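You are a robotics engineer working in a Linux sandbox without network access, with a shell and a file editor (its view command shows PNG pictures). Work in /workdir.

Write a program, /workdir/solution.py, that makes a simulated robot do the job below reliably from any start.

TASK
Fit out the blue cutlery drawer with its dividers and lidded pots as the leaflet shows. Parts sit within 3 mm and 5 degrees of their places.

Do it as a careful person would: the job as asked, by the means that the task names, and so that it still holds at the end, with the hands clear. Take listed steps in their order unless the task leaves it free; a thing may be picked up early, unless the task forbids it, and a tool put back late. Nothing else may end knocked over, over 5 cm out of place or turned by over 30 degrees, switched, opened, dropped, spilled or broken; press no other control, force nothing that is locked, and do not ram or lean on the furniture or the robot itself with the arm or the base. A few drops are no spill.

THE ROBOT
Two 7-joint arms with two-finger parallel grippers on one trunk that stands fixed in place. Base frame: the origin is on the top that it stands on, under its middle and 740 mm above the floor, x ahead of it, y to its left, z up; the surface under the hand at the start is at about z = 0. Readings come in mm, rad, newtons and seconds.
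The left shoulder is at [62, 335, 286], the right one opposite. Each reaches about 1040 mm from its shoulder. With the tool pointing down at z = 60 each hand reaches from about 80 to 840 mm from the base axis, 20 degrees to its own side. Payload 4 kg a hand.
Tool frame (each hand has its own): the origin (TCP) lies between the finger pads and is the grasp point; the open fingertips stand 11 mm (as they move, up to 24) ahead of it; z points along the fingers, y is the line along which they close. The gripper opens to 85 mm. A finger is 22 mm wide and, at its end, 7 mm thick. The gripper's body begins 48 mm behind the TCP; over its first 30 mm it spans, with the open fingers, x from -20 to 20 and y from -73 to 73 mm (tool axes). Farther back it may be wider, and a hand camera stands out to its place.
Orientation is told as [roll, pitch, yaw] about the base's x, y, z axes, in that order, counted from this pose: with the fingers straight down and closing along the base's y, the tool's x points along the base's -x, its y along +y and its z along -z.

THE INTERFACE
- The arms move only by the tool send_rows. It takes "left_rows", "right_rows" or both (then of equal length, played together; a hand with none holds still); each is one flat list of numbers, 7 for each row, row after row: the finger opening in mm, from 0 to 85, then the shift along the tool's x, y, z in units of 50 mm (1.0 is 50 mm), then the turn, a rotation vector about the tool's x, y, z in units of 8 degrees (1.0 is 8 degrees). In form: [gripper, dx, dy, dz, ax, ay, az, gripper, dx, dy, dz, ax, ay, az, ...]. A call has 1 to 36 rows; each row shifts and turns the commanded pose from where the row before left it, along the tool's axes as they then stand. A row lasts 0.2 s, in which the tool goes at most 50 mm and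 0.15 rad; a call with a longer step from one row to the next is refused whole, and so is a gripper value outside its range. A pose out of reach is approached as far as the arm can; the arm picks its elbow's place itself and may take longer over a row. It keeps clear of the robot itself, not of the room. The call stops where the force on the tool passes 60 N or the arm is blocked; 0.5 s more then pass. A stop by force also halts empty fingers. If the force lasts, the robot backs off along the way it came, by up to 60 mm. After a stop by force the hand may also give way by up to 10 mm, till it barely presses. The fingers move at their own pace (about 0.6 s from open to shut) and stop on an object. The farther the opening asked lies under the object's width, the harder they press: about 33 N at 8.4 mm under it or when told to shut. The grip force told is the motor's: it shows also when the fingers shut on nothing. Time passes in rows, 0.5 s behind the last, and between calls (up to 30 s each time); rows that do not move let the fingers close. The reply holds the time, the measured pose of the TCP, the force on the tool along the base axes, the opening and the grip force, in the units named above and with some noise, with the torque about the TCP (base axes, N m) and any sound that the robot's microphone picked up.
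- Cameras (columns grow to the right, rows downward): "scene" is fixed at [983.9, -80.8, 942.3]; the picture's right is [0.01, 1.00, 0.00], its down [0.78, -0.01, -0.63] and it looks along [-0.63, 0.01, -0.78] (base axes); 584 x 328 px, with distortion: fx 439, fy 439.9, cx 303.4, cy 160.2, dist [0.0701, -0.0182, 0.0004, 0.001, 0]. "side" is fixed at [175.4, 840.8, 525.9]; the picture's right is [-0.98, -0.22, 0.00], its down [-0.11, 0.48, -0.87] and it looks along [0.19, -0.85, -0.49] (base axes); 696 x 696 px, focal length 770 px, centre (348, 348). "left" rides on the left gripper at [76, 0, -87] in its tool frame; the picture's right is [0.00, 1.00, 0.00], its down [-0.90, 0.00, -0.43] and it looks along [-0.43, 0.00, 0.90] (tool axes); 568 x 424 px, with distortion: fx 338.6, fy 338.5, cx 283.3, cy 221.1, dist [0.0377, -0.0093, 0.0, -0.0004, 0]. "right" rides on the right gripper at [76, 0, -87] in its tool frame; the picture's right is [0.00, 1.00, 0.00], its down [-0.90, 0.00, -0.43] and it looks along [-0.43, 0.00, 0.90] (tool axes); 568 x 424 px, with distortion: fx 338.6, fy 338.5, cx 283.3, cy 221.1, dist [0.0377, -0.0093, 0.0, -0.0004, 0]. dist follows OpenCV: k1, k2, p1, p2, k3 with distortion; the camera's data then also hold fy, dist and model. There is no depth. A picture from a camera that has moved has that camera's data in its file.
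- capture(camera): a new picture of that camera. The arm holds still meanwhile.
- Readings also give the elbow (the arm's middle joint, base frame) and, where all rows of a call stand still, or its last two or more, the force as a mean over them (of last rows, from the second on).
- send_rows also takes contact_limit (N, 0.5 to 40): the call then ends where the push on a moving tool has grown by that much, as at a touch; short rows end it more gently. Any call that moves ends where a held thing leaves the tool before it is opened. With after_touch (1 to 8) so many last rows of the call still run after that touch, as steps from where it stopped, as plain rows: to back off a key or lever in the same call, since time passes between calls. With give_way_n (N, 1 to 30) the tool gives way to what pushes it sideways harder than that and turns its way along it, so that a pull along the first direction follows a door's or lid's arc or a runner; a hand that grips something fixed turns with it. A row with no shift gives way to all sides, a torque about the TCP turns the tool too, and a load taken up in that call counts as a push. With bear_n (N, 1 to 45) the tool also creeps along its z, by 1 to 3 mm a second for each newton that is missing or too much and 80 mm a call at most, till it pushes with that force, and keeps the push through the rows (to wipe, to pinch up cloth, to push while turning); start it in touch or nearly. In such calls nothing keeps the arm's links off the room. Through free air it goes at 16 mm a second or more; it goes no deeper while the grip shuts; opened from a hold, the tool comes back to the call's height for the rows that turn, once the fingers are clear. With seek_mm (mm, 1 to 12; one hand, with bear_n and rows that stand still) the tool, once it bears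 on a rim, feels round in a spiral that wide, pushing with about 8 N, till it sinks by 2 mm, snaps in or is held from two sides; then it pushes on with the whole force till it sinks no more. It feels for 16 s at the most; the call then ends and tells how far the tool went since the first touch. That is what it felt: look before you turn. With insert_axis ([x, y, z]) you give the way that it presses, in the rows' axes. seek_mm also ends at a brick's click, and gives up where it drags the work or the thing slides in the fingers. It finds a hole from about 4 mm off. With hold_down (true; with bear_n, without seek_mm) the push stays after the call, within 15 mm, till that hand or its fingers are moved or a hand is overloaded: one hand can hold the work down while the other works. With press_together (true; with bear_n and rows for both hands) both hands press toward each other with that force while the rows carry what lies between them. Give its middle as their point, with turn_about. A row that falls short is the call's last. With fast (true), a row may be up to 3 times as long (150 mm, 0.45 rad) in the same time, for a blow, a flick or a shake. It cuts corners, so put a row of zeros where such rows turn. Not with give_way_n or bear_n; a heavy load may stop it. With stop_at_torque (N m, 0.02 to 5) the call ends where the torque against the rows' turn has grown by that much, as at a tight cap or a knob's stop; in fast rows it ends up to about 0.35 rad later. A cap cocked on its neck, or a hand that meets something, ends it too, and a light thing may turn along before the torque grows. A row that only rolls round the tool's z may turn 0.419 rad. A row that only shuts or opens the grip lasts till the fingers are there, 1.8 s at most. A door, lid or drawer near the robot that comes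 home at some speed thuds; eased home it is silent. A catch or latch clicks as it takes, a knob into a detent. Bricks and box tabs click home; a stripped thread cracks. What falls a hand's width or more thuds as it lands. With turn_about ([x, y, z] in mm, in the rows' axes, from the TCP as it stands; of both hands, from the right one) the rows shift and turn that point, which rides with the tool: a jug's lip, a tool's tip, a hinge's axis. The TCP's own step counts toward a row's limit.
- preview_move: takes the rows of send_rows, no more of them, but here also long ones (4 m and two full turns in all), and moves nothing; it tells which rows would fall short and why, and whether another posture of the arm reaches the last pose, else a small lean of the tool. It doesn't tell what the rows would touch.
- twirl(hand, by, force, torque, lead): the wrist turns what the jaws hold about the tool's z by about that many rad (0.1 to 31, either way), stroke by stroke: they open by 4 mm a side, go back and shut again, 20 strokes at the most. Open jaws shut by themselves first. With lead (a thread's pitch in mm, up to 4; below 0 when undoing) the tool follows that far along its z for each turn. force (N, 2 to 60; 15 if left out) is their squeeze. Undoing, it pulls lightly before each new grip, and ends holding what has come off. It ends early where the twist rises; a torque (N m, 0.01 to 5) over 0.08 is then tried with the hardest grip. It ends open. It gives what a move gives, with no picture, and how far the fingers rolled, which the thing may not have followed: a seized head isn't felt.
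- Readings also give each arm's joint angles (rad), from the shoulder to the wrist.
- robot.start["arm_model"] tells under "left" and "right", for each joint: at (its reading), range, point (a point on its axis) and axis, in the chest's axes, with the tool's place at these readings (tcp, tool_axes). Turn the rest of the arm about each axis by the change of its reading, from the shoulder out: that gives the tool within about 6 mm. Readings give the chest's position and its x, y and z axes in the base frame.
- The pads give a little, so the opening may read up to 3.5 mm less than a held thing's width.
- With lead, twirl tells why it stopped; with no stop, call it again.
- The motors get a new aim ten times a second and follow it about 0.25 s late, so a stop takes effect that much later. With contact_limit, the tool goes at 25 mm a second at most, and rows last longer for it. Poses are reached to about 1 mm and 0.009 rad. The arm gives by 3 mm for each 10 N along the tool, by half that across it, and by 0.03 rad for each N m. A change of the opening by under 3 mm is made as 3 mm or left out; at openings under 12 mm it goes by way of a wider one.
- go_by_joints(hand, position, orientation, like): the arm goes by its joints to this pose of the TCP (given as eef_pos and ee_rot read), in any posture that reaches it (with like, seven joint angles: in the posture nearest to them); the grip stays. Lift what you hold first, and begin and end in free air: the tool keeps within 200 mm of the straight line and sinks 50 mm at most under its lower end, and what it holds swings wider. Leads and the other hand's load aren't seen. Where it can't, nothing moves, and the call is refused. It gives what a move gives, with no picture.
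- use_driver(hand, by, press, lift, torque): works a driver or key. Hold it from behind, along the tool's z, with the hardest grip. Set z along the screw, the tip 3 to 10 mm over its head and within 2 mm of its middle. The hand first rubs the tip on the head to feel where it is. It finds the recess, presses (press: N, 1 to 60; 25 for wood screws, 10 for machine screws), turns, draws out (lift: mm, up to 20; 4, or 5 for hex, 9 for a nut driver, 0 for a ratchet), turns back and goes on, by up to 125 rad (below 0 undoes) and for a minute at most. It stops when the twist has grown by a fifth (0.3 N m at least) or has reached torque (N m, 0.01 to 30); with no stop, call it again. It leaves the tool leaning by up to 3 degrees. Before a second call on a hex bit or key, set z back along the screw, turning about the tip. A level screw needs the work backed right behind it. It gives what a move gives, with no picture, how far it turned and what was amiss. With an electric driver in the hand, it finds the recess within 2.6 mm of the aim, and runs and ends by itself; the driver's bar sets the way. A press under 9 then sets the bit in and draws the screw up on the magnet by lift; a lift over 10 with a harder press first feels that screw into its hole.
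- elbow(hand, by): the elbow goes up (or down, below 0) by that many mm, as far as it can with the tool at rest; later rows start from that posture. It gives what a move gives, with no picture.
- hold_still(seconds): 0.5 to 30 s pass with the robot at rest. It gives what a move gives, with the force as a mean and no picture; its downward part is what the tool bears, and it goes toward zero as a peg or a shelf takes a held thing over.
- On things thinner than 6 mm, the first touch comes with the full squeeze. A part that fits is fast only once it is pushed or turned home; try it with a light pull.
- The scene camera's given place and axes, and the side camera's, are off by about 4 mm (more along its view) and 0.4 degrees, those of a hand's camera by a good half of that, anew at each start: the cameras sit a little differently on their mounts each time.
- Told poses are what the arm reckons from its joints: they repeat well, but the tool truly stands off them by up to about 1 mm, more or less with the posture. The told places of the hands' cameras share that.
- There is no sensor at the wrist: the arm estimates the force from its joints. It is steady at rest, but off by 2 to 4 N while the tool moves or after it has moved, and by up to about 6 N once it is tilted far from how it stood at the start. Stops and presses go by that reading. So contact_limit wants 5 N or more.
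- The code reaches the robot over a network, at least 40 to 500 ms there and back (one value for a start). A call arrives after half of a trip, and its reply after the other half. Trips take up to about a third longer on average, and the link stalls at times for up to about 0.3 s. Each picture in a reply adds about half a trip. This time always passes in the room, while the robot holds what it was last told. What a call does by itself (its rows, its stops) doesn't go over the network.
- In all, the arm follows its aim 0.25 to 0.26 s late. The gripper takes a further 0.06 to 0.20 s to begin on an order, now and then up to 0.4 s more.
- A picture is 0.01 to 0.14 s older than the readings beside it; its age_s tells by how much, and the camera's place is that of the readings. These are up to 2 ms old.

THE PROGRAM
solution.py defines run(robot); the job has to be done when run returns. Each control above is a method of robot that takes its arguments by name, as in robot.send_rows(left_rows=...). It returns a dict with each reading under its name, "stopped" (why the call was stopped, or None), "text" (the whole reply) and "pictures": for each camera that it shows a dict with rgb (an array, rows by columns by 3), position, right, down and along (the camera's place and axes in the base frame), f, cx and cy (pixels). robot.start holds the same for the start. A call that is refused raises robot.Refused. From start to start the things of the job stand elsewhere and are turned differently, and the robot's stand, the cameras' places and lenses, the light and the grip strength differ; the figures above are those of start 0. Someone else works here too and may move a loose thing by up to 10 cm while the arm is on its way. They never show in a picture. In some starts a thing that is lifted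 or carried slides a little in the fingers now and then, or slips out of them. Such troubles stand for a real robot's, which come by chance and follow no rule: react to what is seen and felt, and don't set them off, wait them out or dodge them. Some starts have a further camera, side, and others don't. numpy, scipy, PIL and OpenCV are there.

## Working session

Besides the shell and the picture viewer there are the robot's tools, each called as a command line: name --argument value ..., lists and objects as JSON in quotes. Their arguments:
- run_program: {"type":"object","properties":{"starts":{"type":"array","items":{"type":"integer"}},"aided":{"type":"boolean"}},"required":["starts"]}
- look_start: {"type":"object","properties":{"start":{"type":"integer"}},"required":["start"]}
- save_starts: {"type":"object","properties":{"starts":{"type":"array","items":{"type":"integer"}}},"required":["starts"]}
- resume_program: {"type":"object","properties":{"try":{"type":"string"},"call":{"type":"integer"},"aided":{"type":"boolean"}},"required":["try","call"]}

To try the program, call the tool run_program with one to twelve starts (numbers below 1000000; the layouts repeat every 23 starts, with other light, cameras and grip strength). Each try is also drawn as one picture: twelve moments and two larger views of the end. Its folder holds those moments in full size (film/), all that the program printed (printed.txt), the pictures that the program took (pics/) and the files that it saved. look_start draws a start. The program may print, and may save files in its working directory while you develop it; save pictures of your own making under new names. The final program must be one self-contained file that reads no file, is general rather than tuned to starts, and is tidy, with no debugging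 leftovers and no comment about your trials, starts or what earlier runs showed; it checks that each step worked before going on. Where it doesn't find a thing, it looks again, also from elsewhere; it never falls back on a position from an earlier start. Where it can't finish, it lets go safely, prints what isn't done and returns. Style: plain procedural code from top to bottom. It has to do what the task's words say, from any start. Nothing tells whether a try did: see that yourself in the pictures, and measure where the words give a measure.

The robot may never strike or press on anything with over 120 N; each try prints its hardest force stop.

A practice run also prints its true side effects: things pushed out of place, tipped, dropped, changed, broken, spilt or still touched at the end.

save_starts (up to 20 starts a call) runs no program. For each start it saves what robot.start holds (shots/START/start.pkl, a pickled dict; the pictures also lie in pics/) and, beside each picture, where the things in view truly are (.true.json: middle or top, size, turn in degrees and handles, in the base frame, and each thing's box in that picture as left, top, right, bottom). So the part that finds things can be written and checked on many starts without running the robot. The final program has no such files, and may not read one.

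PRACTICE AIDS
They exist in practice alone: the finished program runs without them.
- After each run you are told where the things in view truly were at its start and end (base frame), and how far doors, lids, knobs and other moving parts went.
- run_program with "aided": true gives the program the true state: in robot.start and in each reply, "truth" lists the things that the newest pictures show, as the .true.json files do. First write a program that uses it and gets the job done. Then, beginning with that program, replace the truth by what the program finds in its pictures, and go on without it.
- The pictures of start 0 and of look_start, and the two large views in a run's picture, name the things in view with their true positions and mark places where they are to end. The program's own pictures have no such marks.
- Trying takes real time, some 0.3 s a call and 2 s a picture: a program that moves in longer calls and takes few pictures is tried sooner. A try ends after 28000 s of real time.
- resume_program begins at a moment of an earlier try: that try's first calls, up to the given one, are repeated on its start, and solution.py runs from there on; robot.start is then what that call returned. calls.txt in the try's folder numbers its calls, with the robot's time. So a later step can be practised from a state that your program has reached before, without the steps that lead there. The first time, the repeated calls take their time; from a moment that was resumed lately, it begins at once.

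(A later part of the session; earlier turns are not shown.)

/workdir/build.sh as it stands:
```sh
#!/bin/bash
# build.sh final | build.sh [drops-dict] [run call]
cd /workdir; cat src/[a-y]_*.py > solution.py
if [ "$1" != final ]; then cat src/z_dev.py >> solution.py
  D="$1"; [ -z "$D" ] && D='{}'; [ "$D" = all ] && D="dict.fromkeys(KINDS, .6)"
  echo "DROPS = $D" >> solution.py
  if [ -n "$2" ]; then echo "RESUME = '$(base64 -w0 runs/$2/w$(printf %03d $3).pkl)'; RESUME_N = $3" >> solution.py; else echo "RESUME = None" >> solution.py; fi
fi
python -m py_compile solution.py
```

View /workdir/pics/a.png

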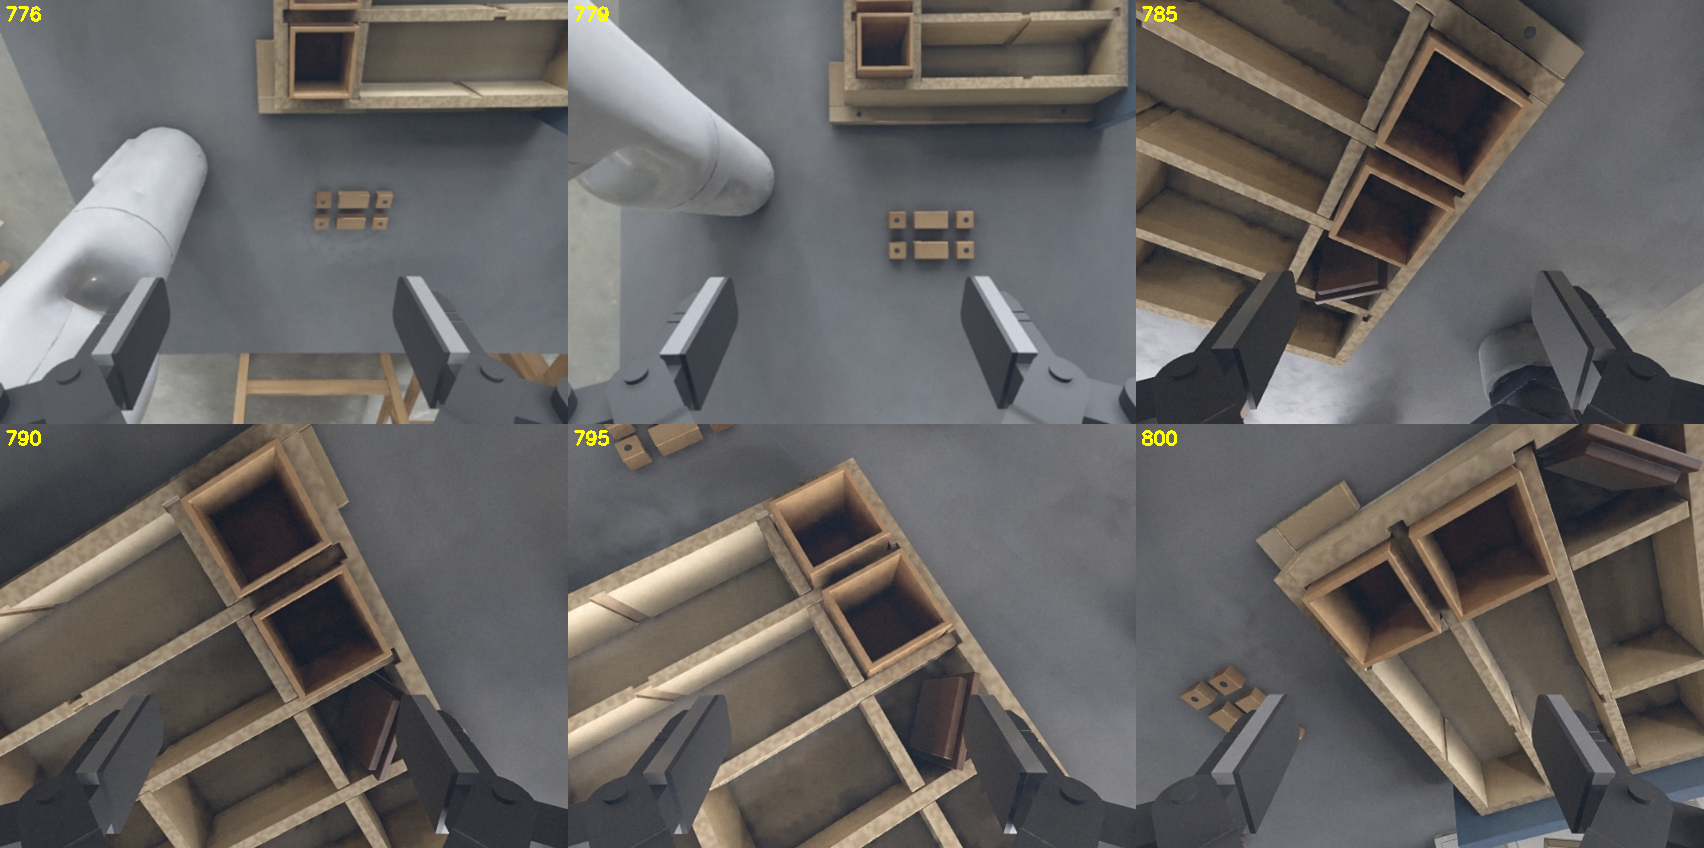

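```bash
cd /workdir/src; wc -l *.py build.sh; cat build.sh; cat m_rescue.py
```

```text
  168 a_head.py
  107 b_model.py
  220 c_vision.py
   31 d_find.py
  162 d_hunt.py
  178 e_arm.py
   99 f_plan.py
   75 g_look.py
  165 k_hand.py
  256 m_rescue.py
  137 r_run.py
  136 z_dev.py
 1734 total
# ------------------------------------------------------------------ standing a fallen part up again

def loose_parts():
    return [thing for thing in things if 'width' in KINDS[thing['kind']] and not thing['home']]


def stands(thing):
    return thing['pose'][2, 2] > .998 and abs(thing['pose'][2, 3]) < 3


def centre_of(thing):
    return apply(thing['pose'], middle_of(thing['kind']))


def room_between(thing, other):
    points = apply(inv(other['pose']) @ thing['pose'], MODELS[thing['kind']]['points'])
    return away_from(MODELS[other['kind']]['boxes'], points).min()


def forget(thing, near):
    """Give up a part's place as unknown."""
    things[:] = [other for other in things if other is not thing]
    state['lost'].append((thing['kind'], near))


def check_others(shots, but):
    """Forget the loose parts and lids that the pictures show to be gone from their places."""
    for thing in [other for other in things if other['home'] and other['kind'] == 'lid'] + loose_parts():
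        if thing is not but and sum(likeness(shot, thing) is not None for shot in shots) > 1:
            known = thing['pose']
            thing['pose'] = fit(shots, thing, (2, 2, 1, .01, .01, .03))[0]
            gone, thing['pose'] = overall_likeness(shots, thing) < .5, known
            if gone:
                forget(thing, centre_of(thing))


def locate(kind, near):
    """Look for a part, first round the point where it was last, then over the whole table."""
    spots = [np.array([x, y, 25.]) for x in (200, 430) for y in (-540, -300, -50, 200, 430)]
    long = kind in LONG_KINDS
    for spot in [near] + sorted(spots, key=lambda spot: norm(spot - near)):
        far = views_of(spot, 400, 4)
        maps = [strange_edges(shot, kind) for shot in far]
        thing = best_fit(far, maps, kind, [twin for pose in hunt(maps, kind, spot, 240) for twin in look_alikes(kind, pose)])
        note('far %.2f' % (overall_likeness(far, thing) if thing else -1), thing and thing['pose'])
        if thing is None or overall_likeness(far, thing) < .45:
            continue
        close = views_of(centre_of(thing), 290 if long else 210, 4)
        maps = [strange_edges(shot, kind) for shot in close]
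        poses = [thing['pose']] + hunt(maps, kind, centre_of(thing), 160 if long else 70)
        thing = best_fit(close + far, maps, kind, [twin for pose in poses for twin in look_alikes(kind, pose)])
        note('close %.2f room %.1f' % (overall_likeness(close, thing), room_of(thing)), thing['pose'])
        if overall_likeness(close, thing) > .55 and abs(room_of(thing)) < 7:
            if stands(thing):
                thing['pose'] = flat(*thing['pose'][:2, 3], heading(thing['pose']))
            things.append(thing)
            check_others(far, thing)
            return
    raise Stuck('a %s is nowhere in sight' % kind)


@functools.cache
def pinches(kind):
    """Grips from all sides that close on two opposite faces, each with a cost for how insecure it is."""
    solid, middle, ways = points_in(MODELS[kind]['boxes'], 2), middle_of(kind), []
    for k, side, angle in itertools.product(range(3), (1, -1), np.radians(range(0, 360, 15))):
        across = side * np.eye(3)[k]
        along = np.cos(angle) * np.eye(3)[k - 1] + np.sin(angle) * np.eye(3)[k - 2]
        axes = np.array([np.cross(across, along), across, along]).T
        local = (solid - middle) @ axes
        step = 20 if np.ptp(local[:, 0]) > 100 else 10
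        for station in step * np.arange(-6, 7):
            strip = local[np.abs(local[:, 0] - station) < 11]
            for bite in (7, 10, 14, 20, 28) if len(strip) else ():
                tips = strip[:, 2].min() + bite
                between = strip[strip[:, 2] < tips]
                faces = between[:, 1].min(), between[:, 1].max()
                cells = [{*map(tuple, between[np.abs(between[:, 1] - face) < .3][:, ::2] // 3)} for face in faces]
                touched, width = 3 * np.array(list(cells[0] & cells[1])), faces[1] - faces[0]
                if len(touched) < 9 or not 4 < width < 70:
                    continue
                tcp = np.array([station, np.mean(faces), tips - tip_ahead(width)])
                if away_from(np.delete(hand_boxes(width), (0, 1, 4, 5), 0), local[::23] - tcp).min() > 2:
                    cost = 100 / len(touched) + norm(touched.mean(0)) / 12 + 6 * abs(np.sin(2 * angle))
                    ways.append(dict(grip=frame(middle + axes @ tcp, axes), width=width, cost=cost))
    return sorted(ways, key=lambda way: way['cost'])


def ways_to_pick(thing):
    """The ways in which a hand can get at a part as it lies, best first.

    Where there is little room, the jaws may come twisted against the part, and turn it as they shut.
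    """
    ways, found = [], []
    for pinch, twist, hand in itertools.product(pinches(thing['kind']), (0, -.1, .1, -.2, .2), HANDS):
        way = dict(pinch, thing=thing, hand=hand, twist=twist)
        pose = taking_pose(way)
        if pose[2, 2] < -.6 and abs(pose[2, 1]) < .75 and not (twist and thing['kind'] in LONG_KINDS):
            ways.append(dict(way, cost=way['cost'] + 25 * (1 + pose[2, 2]) + 50 * abs(twist) + awkwardness(hand, pose)))
    for way in sorted(ways, key=lambda way: way['cost']):
        pose = taking_pose(way)
        if len(found) >= 40 or way['cost'] > (found[0]['cost'] + 15 if found else 100):
            break
        for spare in (7, 12, 20):
            way = dict(way, opening=min(85, way['width'] + spare + 25 * abs(way['twist'])))
            room = clearance(pose, way, thing)
            if room < .7 or not within_reach(way['hand'], pose):
                break
            found.append(dict(way, cost=way['cost'] + 60 / spare + 2 * max(0, 4 - room)))
    return sorted(found, key=lambda way: way['cost'])


def can_stand(way, slant):
    """Whether the hand is clear of the table, and leans no more than so far, when the part is upright."""
    grip = way['grip']
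    return grip[2, 2] < -np.cos(slant) and apply(grip, hand_points(way['opening'], way['width']))[:, 2].min() > 4


def free_spot(way, place):
    """A pose on the bare table where the hand can stand the part, to take it from there to its place."""
    thing, hand, spots = way['thing'], way['hand'], []
    for x, y, turn in itertools.product(range(-90, 121, 30), (225, -225, -265, -305, -345, -385, -425), range(0, 360, 30)):
        spot = things[0]['pose'] @ flat(x, y, np.radians(turn))
        spots.append((awkwardness(hand, spot @ way['grip']) + distance(spot, place) / 100 + (turn % 90 > 0), spot))
    points, lying = points_in(MODELS[thing['kind']]['boxes'], 12), thing['pose']
    free = (spot for cost, spot in sorted(spots, key=lambda pair: pair[0])
            if cost < np.inf and room_around(apply(spot, points), thing) > 25
            and within_reach(hand, spot @ way['grip'], TURNING_HEIGHT) and clearance(spot @ way['grip'], way, thing) > 5)
    for spot in itertools.islice(free, 0, 40, 5):
        thing['pose'] = spot
        onward, thing['pose'] = choose_way([thing], place), lying
        if onward:
            return spot
    return None


def meeting_place(giver, taker):
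    """A pose in the air at which both hands can hold the part, each coming from its own side; or None."""
    a, b, side = giver['grip'][:3, 2], taker['grip'][:3, 2], np.sign(shoulder(giver['hand'])[1])
    apart = unit(a - b)
    onward = unit(a + b) if norm(a + b) > .1 else unit(np.cross(apart, giver['grip'][:3, 1]))
    between = (giver['grip'] + taker['grip'])[:3, 3] / 2
    points = points_in(MODELS[giver['thing']['kind']]['boxes'], 30)
    for tilt, x in itertools.product(np.radians((0, 25, -20, 50, 75, 100, -60)), (370, 420, 320)):
        inward, ahead = np.array([0, -side, 0]), np.array([np.sin(tilt), 0, -np.cos(tilt)])
        axes = np.array([inward, ahead, np.cross(inward, ahead)]).T @ np.array([apart, onward, np.cross(apart, onward)])
        pose = frame((x, 0, TURNING_HEIGHT) - axes @ between, axes)
        if apply(pose, points)[:, 2].min() > 150 and all(
                posture(way['hand'], pose @ way['grip'] @ frame((0, 0, -back))) is not None
                for way in (giver, taker) for back in (0, 140)):
            return pose
    return None


def takeovers(giver):
    """The ways in which the other hand can take the part from this one, each with the pose where they meet."""
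    points, barred = apply(giver['grip'], hand_points(giver['opening'], giver['width'])[::2]), set()
    for pinch in pinches(giver['thing']['kind']):
        taker = dict(pinch, thing=giver['thing'], hand=HANDS[giver['hand'] == 'left'], opening=min(85, pinch['width'] + 22))
        bearing = taker['grip'][:3, :3].tobytes()
        if bearing in barred or giver['grip'][:3, 2] @ taker['grip'][:3, 2] > .3 or not can_stand(taker, .6):
            continue
        boxes = np.vstack([hand_boxes(taker['opening']), finger_boxes(taker['width'])]) + [-9, 9]
        if not inside(boxes, apply(inv(taker['grip']), points)).any():
            barred.add(bearing)
            meeting = meeting_place(giver, taker)
            if meeting is not None:
                yield taker, meeting


def plan_rescue(thing, place):
    """How to stand a part on the table: the way to pick it up, the way in which the other hand
    takes it over (or None), the pose in which that happens, and the spot."""
    def plans():
        givers = ways_to_pick(thing)
        yield from [(giver, None, None) for giver in givers if can_stand(giver, .65)][:3]
        for giver in givers:
            for taker, meeting in itertools.islice(takeovers(giver), 2):
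                yield giver, taker, meeting

    for giver, taker, meeting in itertools.islice(plans(), 10):
        spot = free_spot(taker or giver, place)
        if spot is not None:
            return giver, taker, meeting, spot
    return None


def hand_over(giver, taker, meeting):
    thing, hand = giver['thing'], taker['hand']
    swing(giver['hand'], meeting @ inv(giver['held']))
    thing['pose'] = tool(giver['hand']) @ giver['held']
    pose = thing['pose'] @ taker['grip']
    state['parked'][hand] = False
    jaws(hand, taker['opening'])
    swing(hand, pose @ frame((0, 0, -130)))
    if shift(hand, 40 * pose[:3, 2]) or not holds(giver):
        raise Trouble('the %s was lost on its way to the other hand' % thing['kind'])
    close_on(taker, -pose[:3, 2], (2, 2, 2, .02, .02, .02))
    release(giver, -130 * tool(giver['hand'])[:3, 2])
    park(giver['hand'])


def stand_up(thing, place):
    """Pick a part up as it lies and stand it on the bare table; tell whether there was a way to."""
    plan = plan_rescue(thing, place)
    if plan is None:
        return False
    way, taker, meeting, spot = plan
    take(way, (1.5, 1.5, 1.5, .015, .015, .015))
    lift(way, 60)
    rise(way['hand'], TURNING_HEIGHT)
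    if taker:
        hand_over(way, taker, meeting)
        way = taker
    way['start'] = spot @ inv(way['held'])
    swing(way['hand'], aloft(way['start'], TURNING_HEIGHT))
    if not lay_down(way, way['start']):
        raise Trouble('the %s was not set down' % thing['kind'])
    thing['pose'] = spot
    confirm(thing, look(way['hand']), ON_TABLE, 7)
    state['part'] = None
    return True


def drag(thing):
    """Draw a part that no grip can reach toward more room, under the shut fingertips; tell whether there was a way to."""
    lying, kind = thing['pose'], thing['kind']
    points = apply(lying, points_in(MODELS[kind]['boxes'], 9))
    floor = min(0, room_of(thing)) - 1
    above = centre_of(thing) + 200 * UP
    top = above - UP * hits_on([(bounds(MODELS[kind]['boxes']), lying)], above, -UP[None])
    moves = []
    for angle in heading(things[0]['pose']) + np.arange(8) * np.pi / 4:
        for length in range(6, 61, 6):
            move = apply(flat(0, 0, angle), (length, 0, 0))
            if room_around(points + move + 2 * UP, thing) < floor:
                break
            rooms = [room_around(part + move + 30 * UP, thing) for part in np.array_split(points, 8)]
            moves.append((np.mean(rooms) - length / 50, move))
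    for _, move in sorted(moves, key=lambda pair: -pair[0])[:6]:
        shut = dict(opening=0, width=0)
        poses = [(hand, tool_pose(*(top + tip_ahead(0) * UP), turn)) for hand in HANDS for turn in range(0, 360, 30)]
        for hand, pose in sorted(poses, key=lambda pair: awkwardness(*pair)):
            if all(within_reach(hand, end) and clearance(end, shut, thing) > 1.5 for end in (pose, frame(move) @ pose)):
                travel(hand, raised(pose, 100))
                jaws(hand, 0)
                glide(hand, raised(pose, 20), 10, contact_limit=8)
                glide(hand, raised(pose, -15), 2, contact_limit=6)
                shift(hand, move, 3, bear_n=6)
                note('drag %s' % move, tool(hand))
                rise(hand, TRAVEL_HEIGHT)
                forget(thing, centre_of(thing) + move)
                return True
    return False

wc: build.sh: No such file or directory
cat: build.sh: No such file or directory
```

```bash
cd /workdir/src; cat r_run.py
```

```text
# ------------------------------------------------------------------ the job

def let_go():
    """Put back what a hand still holds, and draw the hands clear."""
    for way in state['ways'][::-1]:
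        hand = way['hand']
        try:
            if len(state['ways']) > 1:
                release(way, -130 * tool(hand)[:3, 2])
            elif holds(way):
                lay_down(way, way['start'])
            else:
                release(way, 100 * upward(tool(hand)))
        except Trouble:
            if holds(way):
                shift(hand, (0, 0, -tool(hand)[2, 3]), 3, contact_limit=8)
                jaws(hand, way['opening'])
            state['ways'][:] = [other for other in state['ways'] if other is not way]


def recover():
    """After a mishap, let go, and give up the part's place as unknown."""
    thing, hands = state['part'], [way['hand'] for way in state['ways']]
    let_go()
    if thing is not None:
        near = tool(hands[0])[:3, 3] if hands else centre_of(thing)
        forget(thing, np.append(near[:2], 25))
        state['part'] = None


def undone():
    return [step for step in state['steps'] if not any(thing['home'] is step for thing in things)]


def place_for(step):
    """The pose that a step asks for; a lid's is drawn halfway to where its pot truly stands."""
    place = things[0]['pose'] @ step['place']
    for thing in things:
        if step['kind'] == 'lid' and thing['kind'] == 'pot' and distance(at_height(thing['pose'], place[2, 3]), place) < 5:
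            place[:2, 3] = (place + thing['pose'])[:2, 3] / 2
    return place


def press_in(thing, steps):
    """If a fallen part has landed all but in one of these places, press it home; tell whether it had."""
    for step in steps:
        place = place_for(step)
        pose = nearest_twin(thing, thing['pose'], place)
        if (step['kind'] == thing['kind'] and not step['pressed'] and distance(pose, place) < 8
                and norm((pose - place)[:2, 3]) < 4 and norm(turn_between(pose, place)) < .14):
            thing['pose'] = place
            way = choose_way([thing], place)
            if way:
                state['part'] = thing
                see_drawer(look_from(way['hand'], raised(place @ way['grip'], 110)), (3, 3, 0, 0, 0, .01), 4)
                make_sure(thing, way['hand'], step, inv(things[0]['pose']) @ place_for(step), False)
                return True
            thing['pose'] = pose
    return False


def to_table(thing):
    return stand_up(thing, place_for(next(step for step in undone() if step['kind'] == thing['kind'])))


def rescue(thing, steps):
    """Get a part that can't be put in as it lies onto the bare table, or else make room for that."""
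    others = [other for other in loose_parts() if other is not thing and room_between(thing, other) < 45]
    if not (press_in(thing, steps) or to_table(thing) or any(to_table(other) for other in others) or drag(thing)):
        raise Stuck('no hand can get at a %s' % thing['kind'])


def work_on(steps):
    """Do the next thing that brings a part to the place of the first of these steps."""
    kind = steps[0]['kind']
    fallen = [thing for thing in loose_parts() if not stands(thing)]
    parts = [thing for thing in loose_parts() if thing['kind'] == kind]
    if state['lost']:
        locate(*state['lost'][0])
        state['lost'].pop(0)
    elif not parts:
        locate(kind, apply(things[0]['pose'], (0, 330 if kind in LONG_KINDS else -330, 25)))
    elif not fallen and (way := choose_way(parts, place_for(steps[0]))):
        put_in(way, steps[0])
    else:
        rescue((fallen + parts)[0], steps)


def set_up(robot):
    start = robot.start
    things.clear()
    state.update(robot=robot, readings=start, arms=start['arm_model'], chest=frame(start['chest position']), mount={},
                 opening=dict.fromkeys(HANDS, 85), parked=dict.fromkeys(HANDS, False), ways=[], part=None, lost=[], failed=[])
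    state['steps'] = [dict(kind=kind, place=flat(x, y, np.radians(turn), height), rim=rim, pressed=False)
                      for kind, places, height, rim in STEPS for x, y, turn in places]
    for hand in HANDS:
        picture = start['pictures'][hand]
        axes = Rotation.from_matrix(np.array([picture['right'], picture['down'], picture['along']]).T).as_matrix()
        state['mount'][hand] = inv(tool(hand)) @ frame(picture['position'], axes)


def look_round():
    find_drawer()
    for hand in HANDS:
        calibrate(hand)
        survey(hand)


def fit_out():
    for _ in range(MOST_ROUNDS):
        try:
            if not undone():
                return
            work_on(undone())
        except Trouble as trouble:
            print('Beginning anew, as', trouble)
            recover()
    raise Stuck('too many steps had to be begun anew')


def run(robot):
    set_up(robot)
    try:
        look_round()
        fit_out()
    except (Trouble, Stuck, robot.Refused) as reason:
        print('Stopping, as', reason)
        let_go()
    for hand in HANDS:
        try:
            park(hand)
        except Trouble as trouble:
            print('The %s hand is not parked, as %s' % (hand, trouble))
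    for step in undone():
        print('Not done: the %s at x = %.0f, y = %.0f in the drawer' % (step['kind'], *step['place'][:2, 3]))
    if not undone():
        print('The drawer is fitted out.')
```

```bash
cd /workdir; ls; cat build.sh; cd src; cat a_head.py b_model.py
```

```text
__pycache__
ba.py
base.py
build.sh
cam.py
cases.pkl
dev_survey.py
ed.py
ev.sh
kin.py
lay.py
lf.py
mon.py
off.py
ov.py
pics
plan.py
rect.py
runs
sh.py
shots
solution.py
src
src_v1
start0
sv.py
t1.py
t10.py
t11.py
t12.py
t13.py
t14.py
t15.py
t16.py
t17.py
t18.py
t19.py
t2.py
t20.py
t21.py
t22.py
t23.py
t3.py
t4.py
t5.py
t6.py
t7.py
t8.py
t8b.py
t9.py
vis.py
#!/bin/bash
# build.sh final | build.sh [drops-dict] [run call]
cd /workdir; cat src/[a-y]_*.py > solution.py
if [ "$1" != final ]; then cat src/z_dev.py >> solution.py
  D="$1"; [ -z "$D" ] && D='{}'; [ "$D" = all ] && D="dict.fromkeys(KINDS, .6)"
  echo "DROPS = $D" >> solution.py
  if [ -n "$2" ]; then echo "RESUME = '$(base64 -w0 runs/$2/w$(printf %03d $3).pkl)'; RESUME_N = $3" >> solution.py; else echo "RESUME = None" >> solution.py; fi
fi
python -m py_compile solution.py
"""Fit out the cutlery drawer with its dividers and lidded pots, as the leaflet shows.

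Every thing is found by fitting a model of its edges to the pictures of the hand cameras.
Lengths are in mm, angles in rad unless said otherwise, and poses are 4 x 4 matrices in the
base frame. The drawer's frame lies on the table under the middle of its inside, with x
toward the blue front. A part's frame lies in the middle of its underside, with x along it.
"""
import contextlib
import functools
import itertools

import cv2
import numpy as np
from numpy.linalg import inv, norm
from scipy.spatial.transform import Rotation

# ------------------------------------------------------------------ the kit and the leaflet

FLOOR, WALL_TOP, DIVIDER_TOP, POT_TOP = 8., 57.3, 53., 72.

DRAWER_BOXES = [[(-146.5, 146.5), (-145.5, 145.5), (0, FLOOR)], [(146.5, 164), (-173, 173), (0, 79.5)]]
for side in (-1, 1):
    DRAWER_BOXES.append([(side * 138.5, side * 146.5), (-145.5, 145.5), (FLOOR, WALL_TOP)])
    DRAWER_BOXES.append([(-138.5, 138.5), (side * 137.5, side * 145.5), (FLOOR, WALL_TOP)])
    for span in ((-137.5, -74), (-64, -5), (5, 64), (74, 137.5)):
        DRAWER_BOXES.append([(side * 134.5, side * 138.5), span, (FLOOR, WALL_TOP)])
    for span in ((-134.5, -75), (-65, 40), (50, 134.5)):
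        DRAWER_BOXES.append([span, (side * 133.5, side * 137.5), (FLOOR, WALL_TOP)])

BOARD = (-4.5, 4.5)
SQUARE = (-28.5, 28.5)
BOTH_SIDES = ((-27, -6), (6, 27))

# boxes, unmarked: the shape, with and without edges to fit. top: the height of the outline
# that is searched for. turns: how many ways round it is the same. width, opening, tips: the
# jaws' gap on it, their gap on the way to it, and the height that the fingertips go down to.
# press: the jaws' gap with which it is pressed home, and the point where they do so.
KINDS = {
    'drawer': dict(
        boxes=DRAWER_BOXES,
        unmarked=[[(-166, 146.5), span, (0, 14)] for span in ((-169, -145.5), (145.5, 169))],
        top=WALL_TOP, turns=1),
    'long stand': dict(
        boxes=[[x, y, (0, 12.5)] for x in ((-121, -101), (101, 121)) for y in BOTH_SIDES]),
    'short stand': dict(
        boxes=[[x, y, (0, 12.5)] for x in ((-28, -8), (8, 28)) for y in BOTH_SIDES]),
    'cross divider': dict(
        boxes=[[(-137, 137), BOARD, (0, 22.5)]]
        + [[span, BOARD, (22.5, 45)] for span in ((-137, -74), (-64, -5), (5, 64), (74, 137))],
        top=45, turns=2, width=9, opening=30, tips=15, press=(0, (25, 0, 45))),
    'long divider': dict(
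        boxes=[[span, BOARD, (0, 45)] for span in ((-138, -75), (-65, 40), (50, 138))]
        + [[(-75, -65), BOARD, (22.5, 45)], [(40, 50), (-2, 2), (0, 45)]],
        top=45, turns=1, width=9, opening=30, tips=15, press=(0, (0, 0, 45))),
    'short divider': dict(
        boxes=[[(-32, 32), BOARD, (0, 45)]],
        top=45, turns=2, width=9, opening=30, tips=19, press=(0, (0, 0, 45))),
    'pot': dict(
        boxes=[[SQUARE, SQUARE, (0, 4)]]
        + [[SQUARE, span, (4, 64)] for span in ((-28.5, -24.5), (24.5, 28.5))]
        + [[span, SQUARE, (4, 64)] for span in ((-28.5, -24.5), (24.5, 28.5))],
        top=64, turns=4, width=57, opening=78, tips=52, press=(46, (0, 0, 64))),
    'lid': dict(
        boxes=[[SQUARE, SQUARE, (5, 10)], [(-23.5, 23.5), (-23.5, 23.5), (3, 5)], [(-21, 21), (-21, 21), (0, 3)]],
        unmarked=[[(-8, 8), (-8, 8), (10, 26)]],
        top=10, turns=4, width=16, opening=40, tips=12.5, press=(0, (0, 0, 26))),
}

# The leaflet's steps: the kind, its places (x, y, turn in degrees) in the drawer, the height
# of its underside when it is home, and the height at which it first meets a rim.
STEPS = [
    ('cross divider', [(-70, 0, 90)], FLOOR, WALL_TOP),
    ('long divider', [(0, -69, 0), (0, 0, 0), (0, 69, 0)], FLOOR, WALL_TOP),
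    ('short divider', [(45, 103.5, 90), (45, 34.5, 90)], FLOOR, WALL_TOP),
    ('pot', [(-104.5, -34.5, 0), (-104.5, -103.5, 0)], FLOOR, WALL_TOP),
    ('lid', [(-104.5, -34.5, 0), (-104.5, -103.5, 0)], POT_TOP - 5, POT_TOP),
]

LONG_KINDS = ('cross divider', 'long divider')
HANDS = ('left', 'right')
FINGERS_DOWN = np.diag([-1., 1., -1.])
UP = np.array([0., 0., 1.])
TRAVEL_HEIGHT = 220.    # of the tool, on its way over everything on the table
CARRY_HEIGHT = 96.      # of a part's underside, on its way to the drawer
TURNING_HEIGHT = 280.   # of the tool, where a fallen part is turned upright
MOST_ROUNDS = 60        # of taking, putting in or looking for a part, before the job is given up

state = {}      # the robot, its latest readings, and what each hand is doing
things = []     # every thing that has been found: kind, model, pose


class Trouble(Exception):
    """A step did not work, and is to be begun anew."""


class Stuck(Exception):
    """The job can't go on."""


# ------------------------------------------------------------------ poses

def unit(vectors):
    return vectors / np.maximum(norm(vectors, axis=-1, keepdims=True), 1e-9)


def spin(vector):
    return cv2.Rodrigues(np.asarray(vector, float))[0]


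def frame(place=(0, 0, 0), axes=np.eye(3)):
    pose = np.eye(4)
    pose[:3, :3], pose[:3, 3] = axes, place
    return pose


def nudge(six):
    return frame(six[:3], spin(six[3:]))


def flat(x, y, turn=0., z=0.):
    return frame((x, y, z), spin((0, 0, turn)))


def raised(pose, by, way=UP):
    return frame(by * way) @ pose


def at_height(pose, z):
    return raised(pose, z - pose[2, 3])


def aloft(pose, height=TRAVEL_HEIGHT):
    return at_height(pose, max(pose[2, 3], height))


def apply(pose, points):
    return np.asarray(points, float) @ pose[:3, :3].T + pose[:3, 3]


def turn_between(a, b):
    """The rotation vector from pose a to pose b, in a's axes."""
    return Rotation.from_matrix(a[:3, :3].T @ b[:3, :3]).as_rotvec()


def distance(a, b):
    return norm(a[:3, 3] - b[:3, 3])


def heading(pose):
    return np.arctan2(pose[1, 0], pose[0, 0])


def tool_pose(x, y, z, turn=0., lean=0.):
    """Fingers down and the camera toward +x, then leaned to raise the camera and turned (degrees)."""
    axes = spin((0, 0, np.radians(turn) + np.pi)) @ spin((0, np.radians(lean), 0)) @ FINGERS_DOWN
    return frame((x, y, z), axes)


def same_poses(thing, pose):
    """All poses in which the thing looks as it does in this one."""
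    turns = KINDS[thing['kind']]['turns']
    return [pose @ flat(0, 0, 2 * np.pi * k / turns) for k in range(turns)]


def nearest_twin(thing, pose, like):
    return min(same_poses(thing, pose), key=lambda twin: norm(turn_between(twin, like)))


# ------------------------------------------------------------------ models made of boxes

def inside(boxes, points):
    return ((points[:, None] > boxes[:, :, 0]) & (points[:, None] < boxes[:, :, 1])).all(2).any(1)


def face_width(boxes, point, normal, across):
    """How far the face with this normal runs on from a point on its edge."""
    steps = np.arange(.25, 40, .5)
    on_face = point + steps[:, None] * across
    runs = inside(boxes, on_face - .1 * normal) & ~inside(boxes, on_face + .1 * normal)
    return steps[np.argmin(np.append(runs[:-1], False))]


def edge_model(kind):
    """Points along the edges of a kind's boxes, each with its two faces' normals and extents."""
    boxes = np.sort(np.array(KINDS[kind]['boxes'], float), 2)
    whole = np.sort(np.array(KINDS[kind]['boxes'] + KINDS[kind].get('unmarked', []), float), 2)
    spacing = {'drawer': 6, 'short divider': 2, 'lid': 2}.get(kind, 3)
    axes, rows, shares = np.eye(3), [], []
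    quarters = list(itertools.product((-1, 1), (-1, 1)))
    for k in range(3):
        i, j = (k + 1) % 3, (k + 2) % 3
        stations = np.arange(boxes[:, k].min() + .25, boxes[:, k].max(), .5)
        for a, b in itertools.product(np.unique(boxes[:, i]), np.unique(boxes[:, j])):
            line = stations[:, None] * axes[k] + a * axes[i] + b * axes[j]
            filled = np.array([inside(boxes, line + .1 * (p * axes[i] + q * axes[j])) for p, q in quarters]).T
            for run in np.split(np.arange(len(line)), np.flatnonzero((filled[1:] != filled[:-1]).any(1)) + 1):
                pattern = filled[run[0]]
                if pattern.sum() not in ((1, 3) if kind == 'drawer' else (1,)):
                    continue
                outward = -1 if pattern.sum() == 1 else 1
                p, q = quarters[np.argmax(pattern == (outward < 0))]
                n1, n2 = outward * p * axes[i], outward * q * axes[j]
                middle, length = line[run].mean(0), len(run) / 2
                f1 = outward * n2 * face_width(boxes, middle, n1, outward * n2)
                f2 = outward * n1 * face_width(boxes, middle, n2, outward * n1)
                count = max(1, int(length / spacing))
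                for along in (np.arange(count) - (count - 1) / 2) * spacing:
                    rows.append([middle + along * axes[k], axes[k], n1, n2, f1, f2])
                    shares.append(count ** -.5)
    rows = np.array(rows)
    if 'divider' in kind:   # the ends taper toward the foot
        x, _, z = rows[:, 0].T
        rows[:, 0, 0] -= np.sign(x) * (np.abs(x) == boxes[:, 0].max()) * np.maximum(2 - z / 5, 0)
    return dict(boxes=whole, points=rows[:, 0], along=rows[:, 1], normals=rows[:, 2:4], faces=rows[:, 4:6],
                shares=np.array(shares))


MODELS = {kind: edge_model(kind) for kind in KINDS}


def tip_ahead(gap):
    """How far the fingertips stand ahead of the TCP at this opening."""
    return np.sqrt(57 ** 2 - (gap / 2 - 6) ** 2) - 32.7


def finger_boxes(gap):
    tip, half = tip_ahead(gap), gap / 2
    one = np.array([[(-11, 11), (half, half + 7), (tip - 14, tip)],
                    [(-11, 11), (half, half + 15), (tip - 38, tip - 14)],
                    [(-19, 19), (half - 1, half + 22), (tip - 75, tip - 37)],
                    [(-16, 16), (half + 12, min(half + 55, 75)), (-90, tip - 46)]])
    other = one.copy()
    other[:, 1] = -one[:, 1, ::-1]
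    return np.vstack([one, other])


def hand_boxes(gap):
    """The fingers, the gripper's body, its camera and the wrist, in the tool's frame."""
    return np.array([*finger_boxes(gap), [(-20, 20), (-40, 40), (-80, -48)], [(-38, 38), (-45, 45), (-150, -55)],
                     [(50, 105), (-40, 40), (-125, -70)], [(-42, 42), (-42, 42), (-330, -150)]])


def points_in(boxes, spacing):
    grids = [np.meshgrid(*(np.linspace(low, high, int((high - low) / spacing) + 2) for low, high in box)) for box in boxes]
    return np.vstack([np.stack(grid, -1).reshape(-1, 3) for grid in grids])


def bounds(boxes):
    return np.stack([boxes[:, :, 0].min(0), boxes[:, :, 1].max(0)], 1)[None]


def away_from(boxes, points):
    """How far each point is from the nearest box; less than zero inside one."""
    beyond = np.maximum(boxes[:, :, 0] - points[:, None], points[:, None] - boxes[:, :, 1])
    return (norm(np.maximum(beyond, 0), axis=2) + np.minimum(beyond.max(2), 0)).min(1)


def first_hits(boxes, eye, rays):
    """After how many of its own lengths each ray from the eye meets one of the boxes."""
    rays = np.where(np.abs(rays) < 1e-9, 1e-9, rays)[:, None]
    low, high = (boxes[:, :, 0] - eye) / rays, (boxes[:, :, 1] - eye) / rays
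    enter, leave = np.minimum(low, high).max(2), np.maximum(low, high).min(2)
    return np.where((enter < leave) & (leave > 0), enter, np.inf).min(1)


def hits_on(screens, eye, rays):
    """The same for boxes that each come with a pose, and with an eye and rays in the base frame."""
    hits = np.full(len(rays), np.inf)
    for boxes, pose in screens:
        start, ways = apply(inv(pose), eye), rays @ pose[:3, :3]
        near = first_hits(bounds(boxes), start, ways) < hits
        hits[near] = np.minimum(hits[near], first_hits(boxes, start, ways[near]))
    return hits
```

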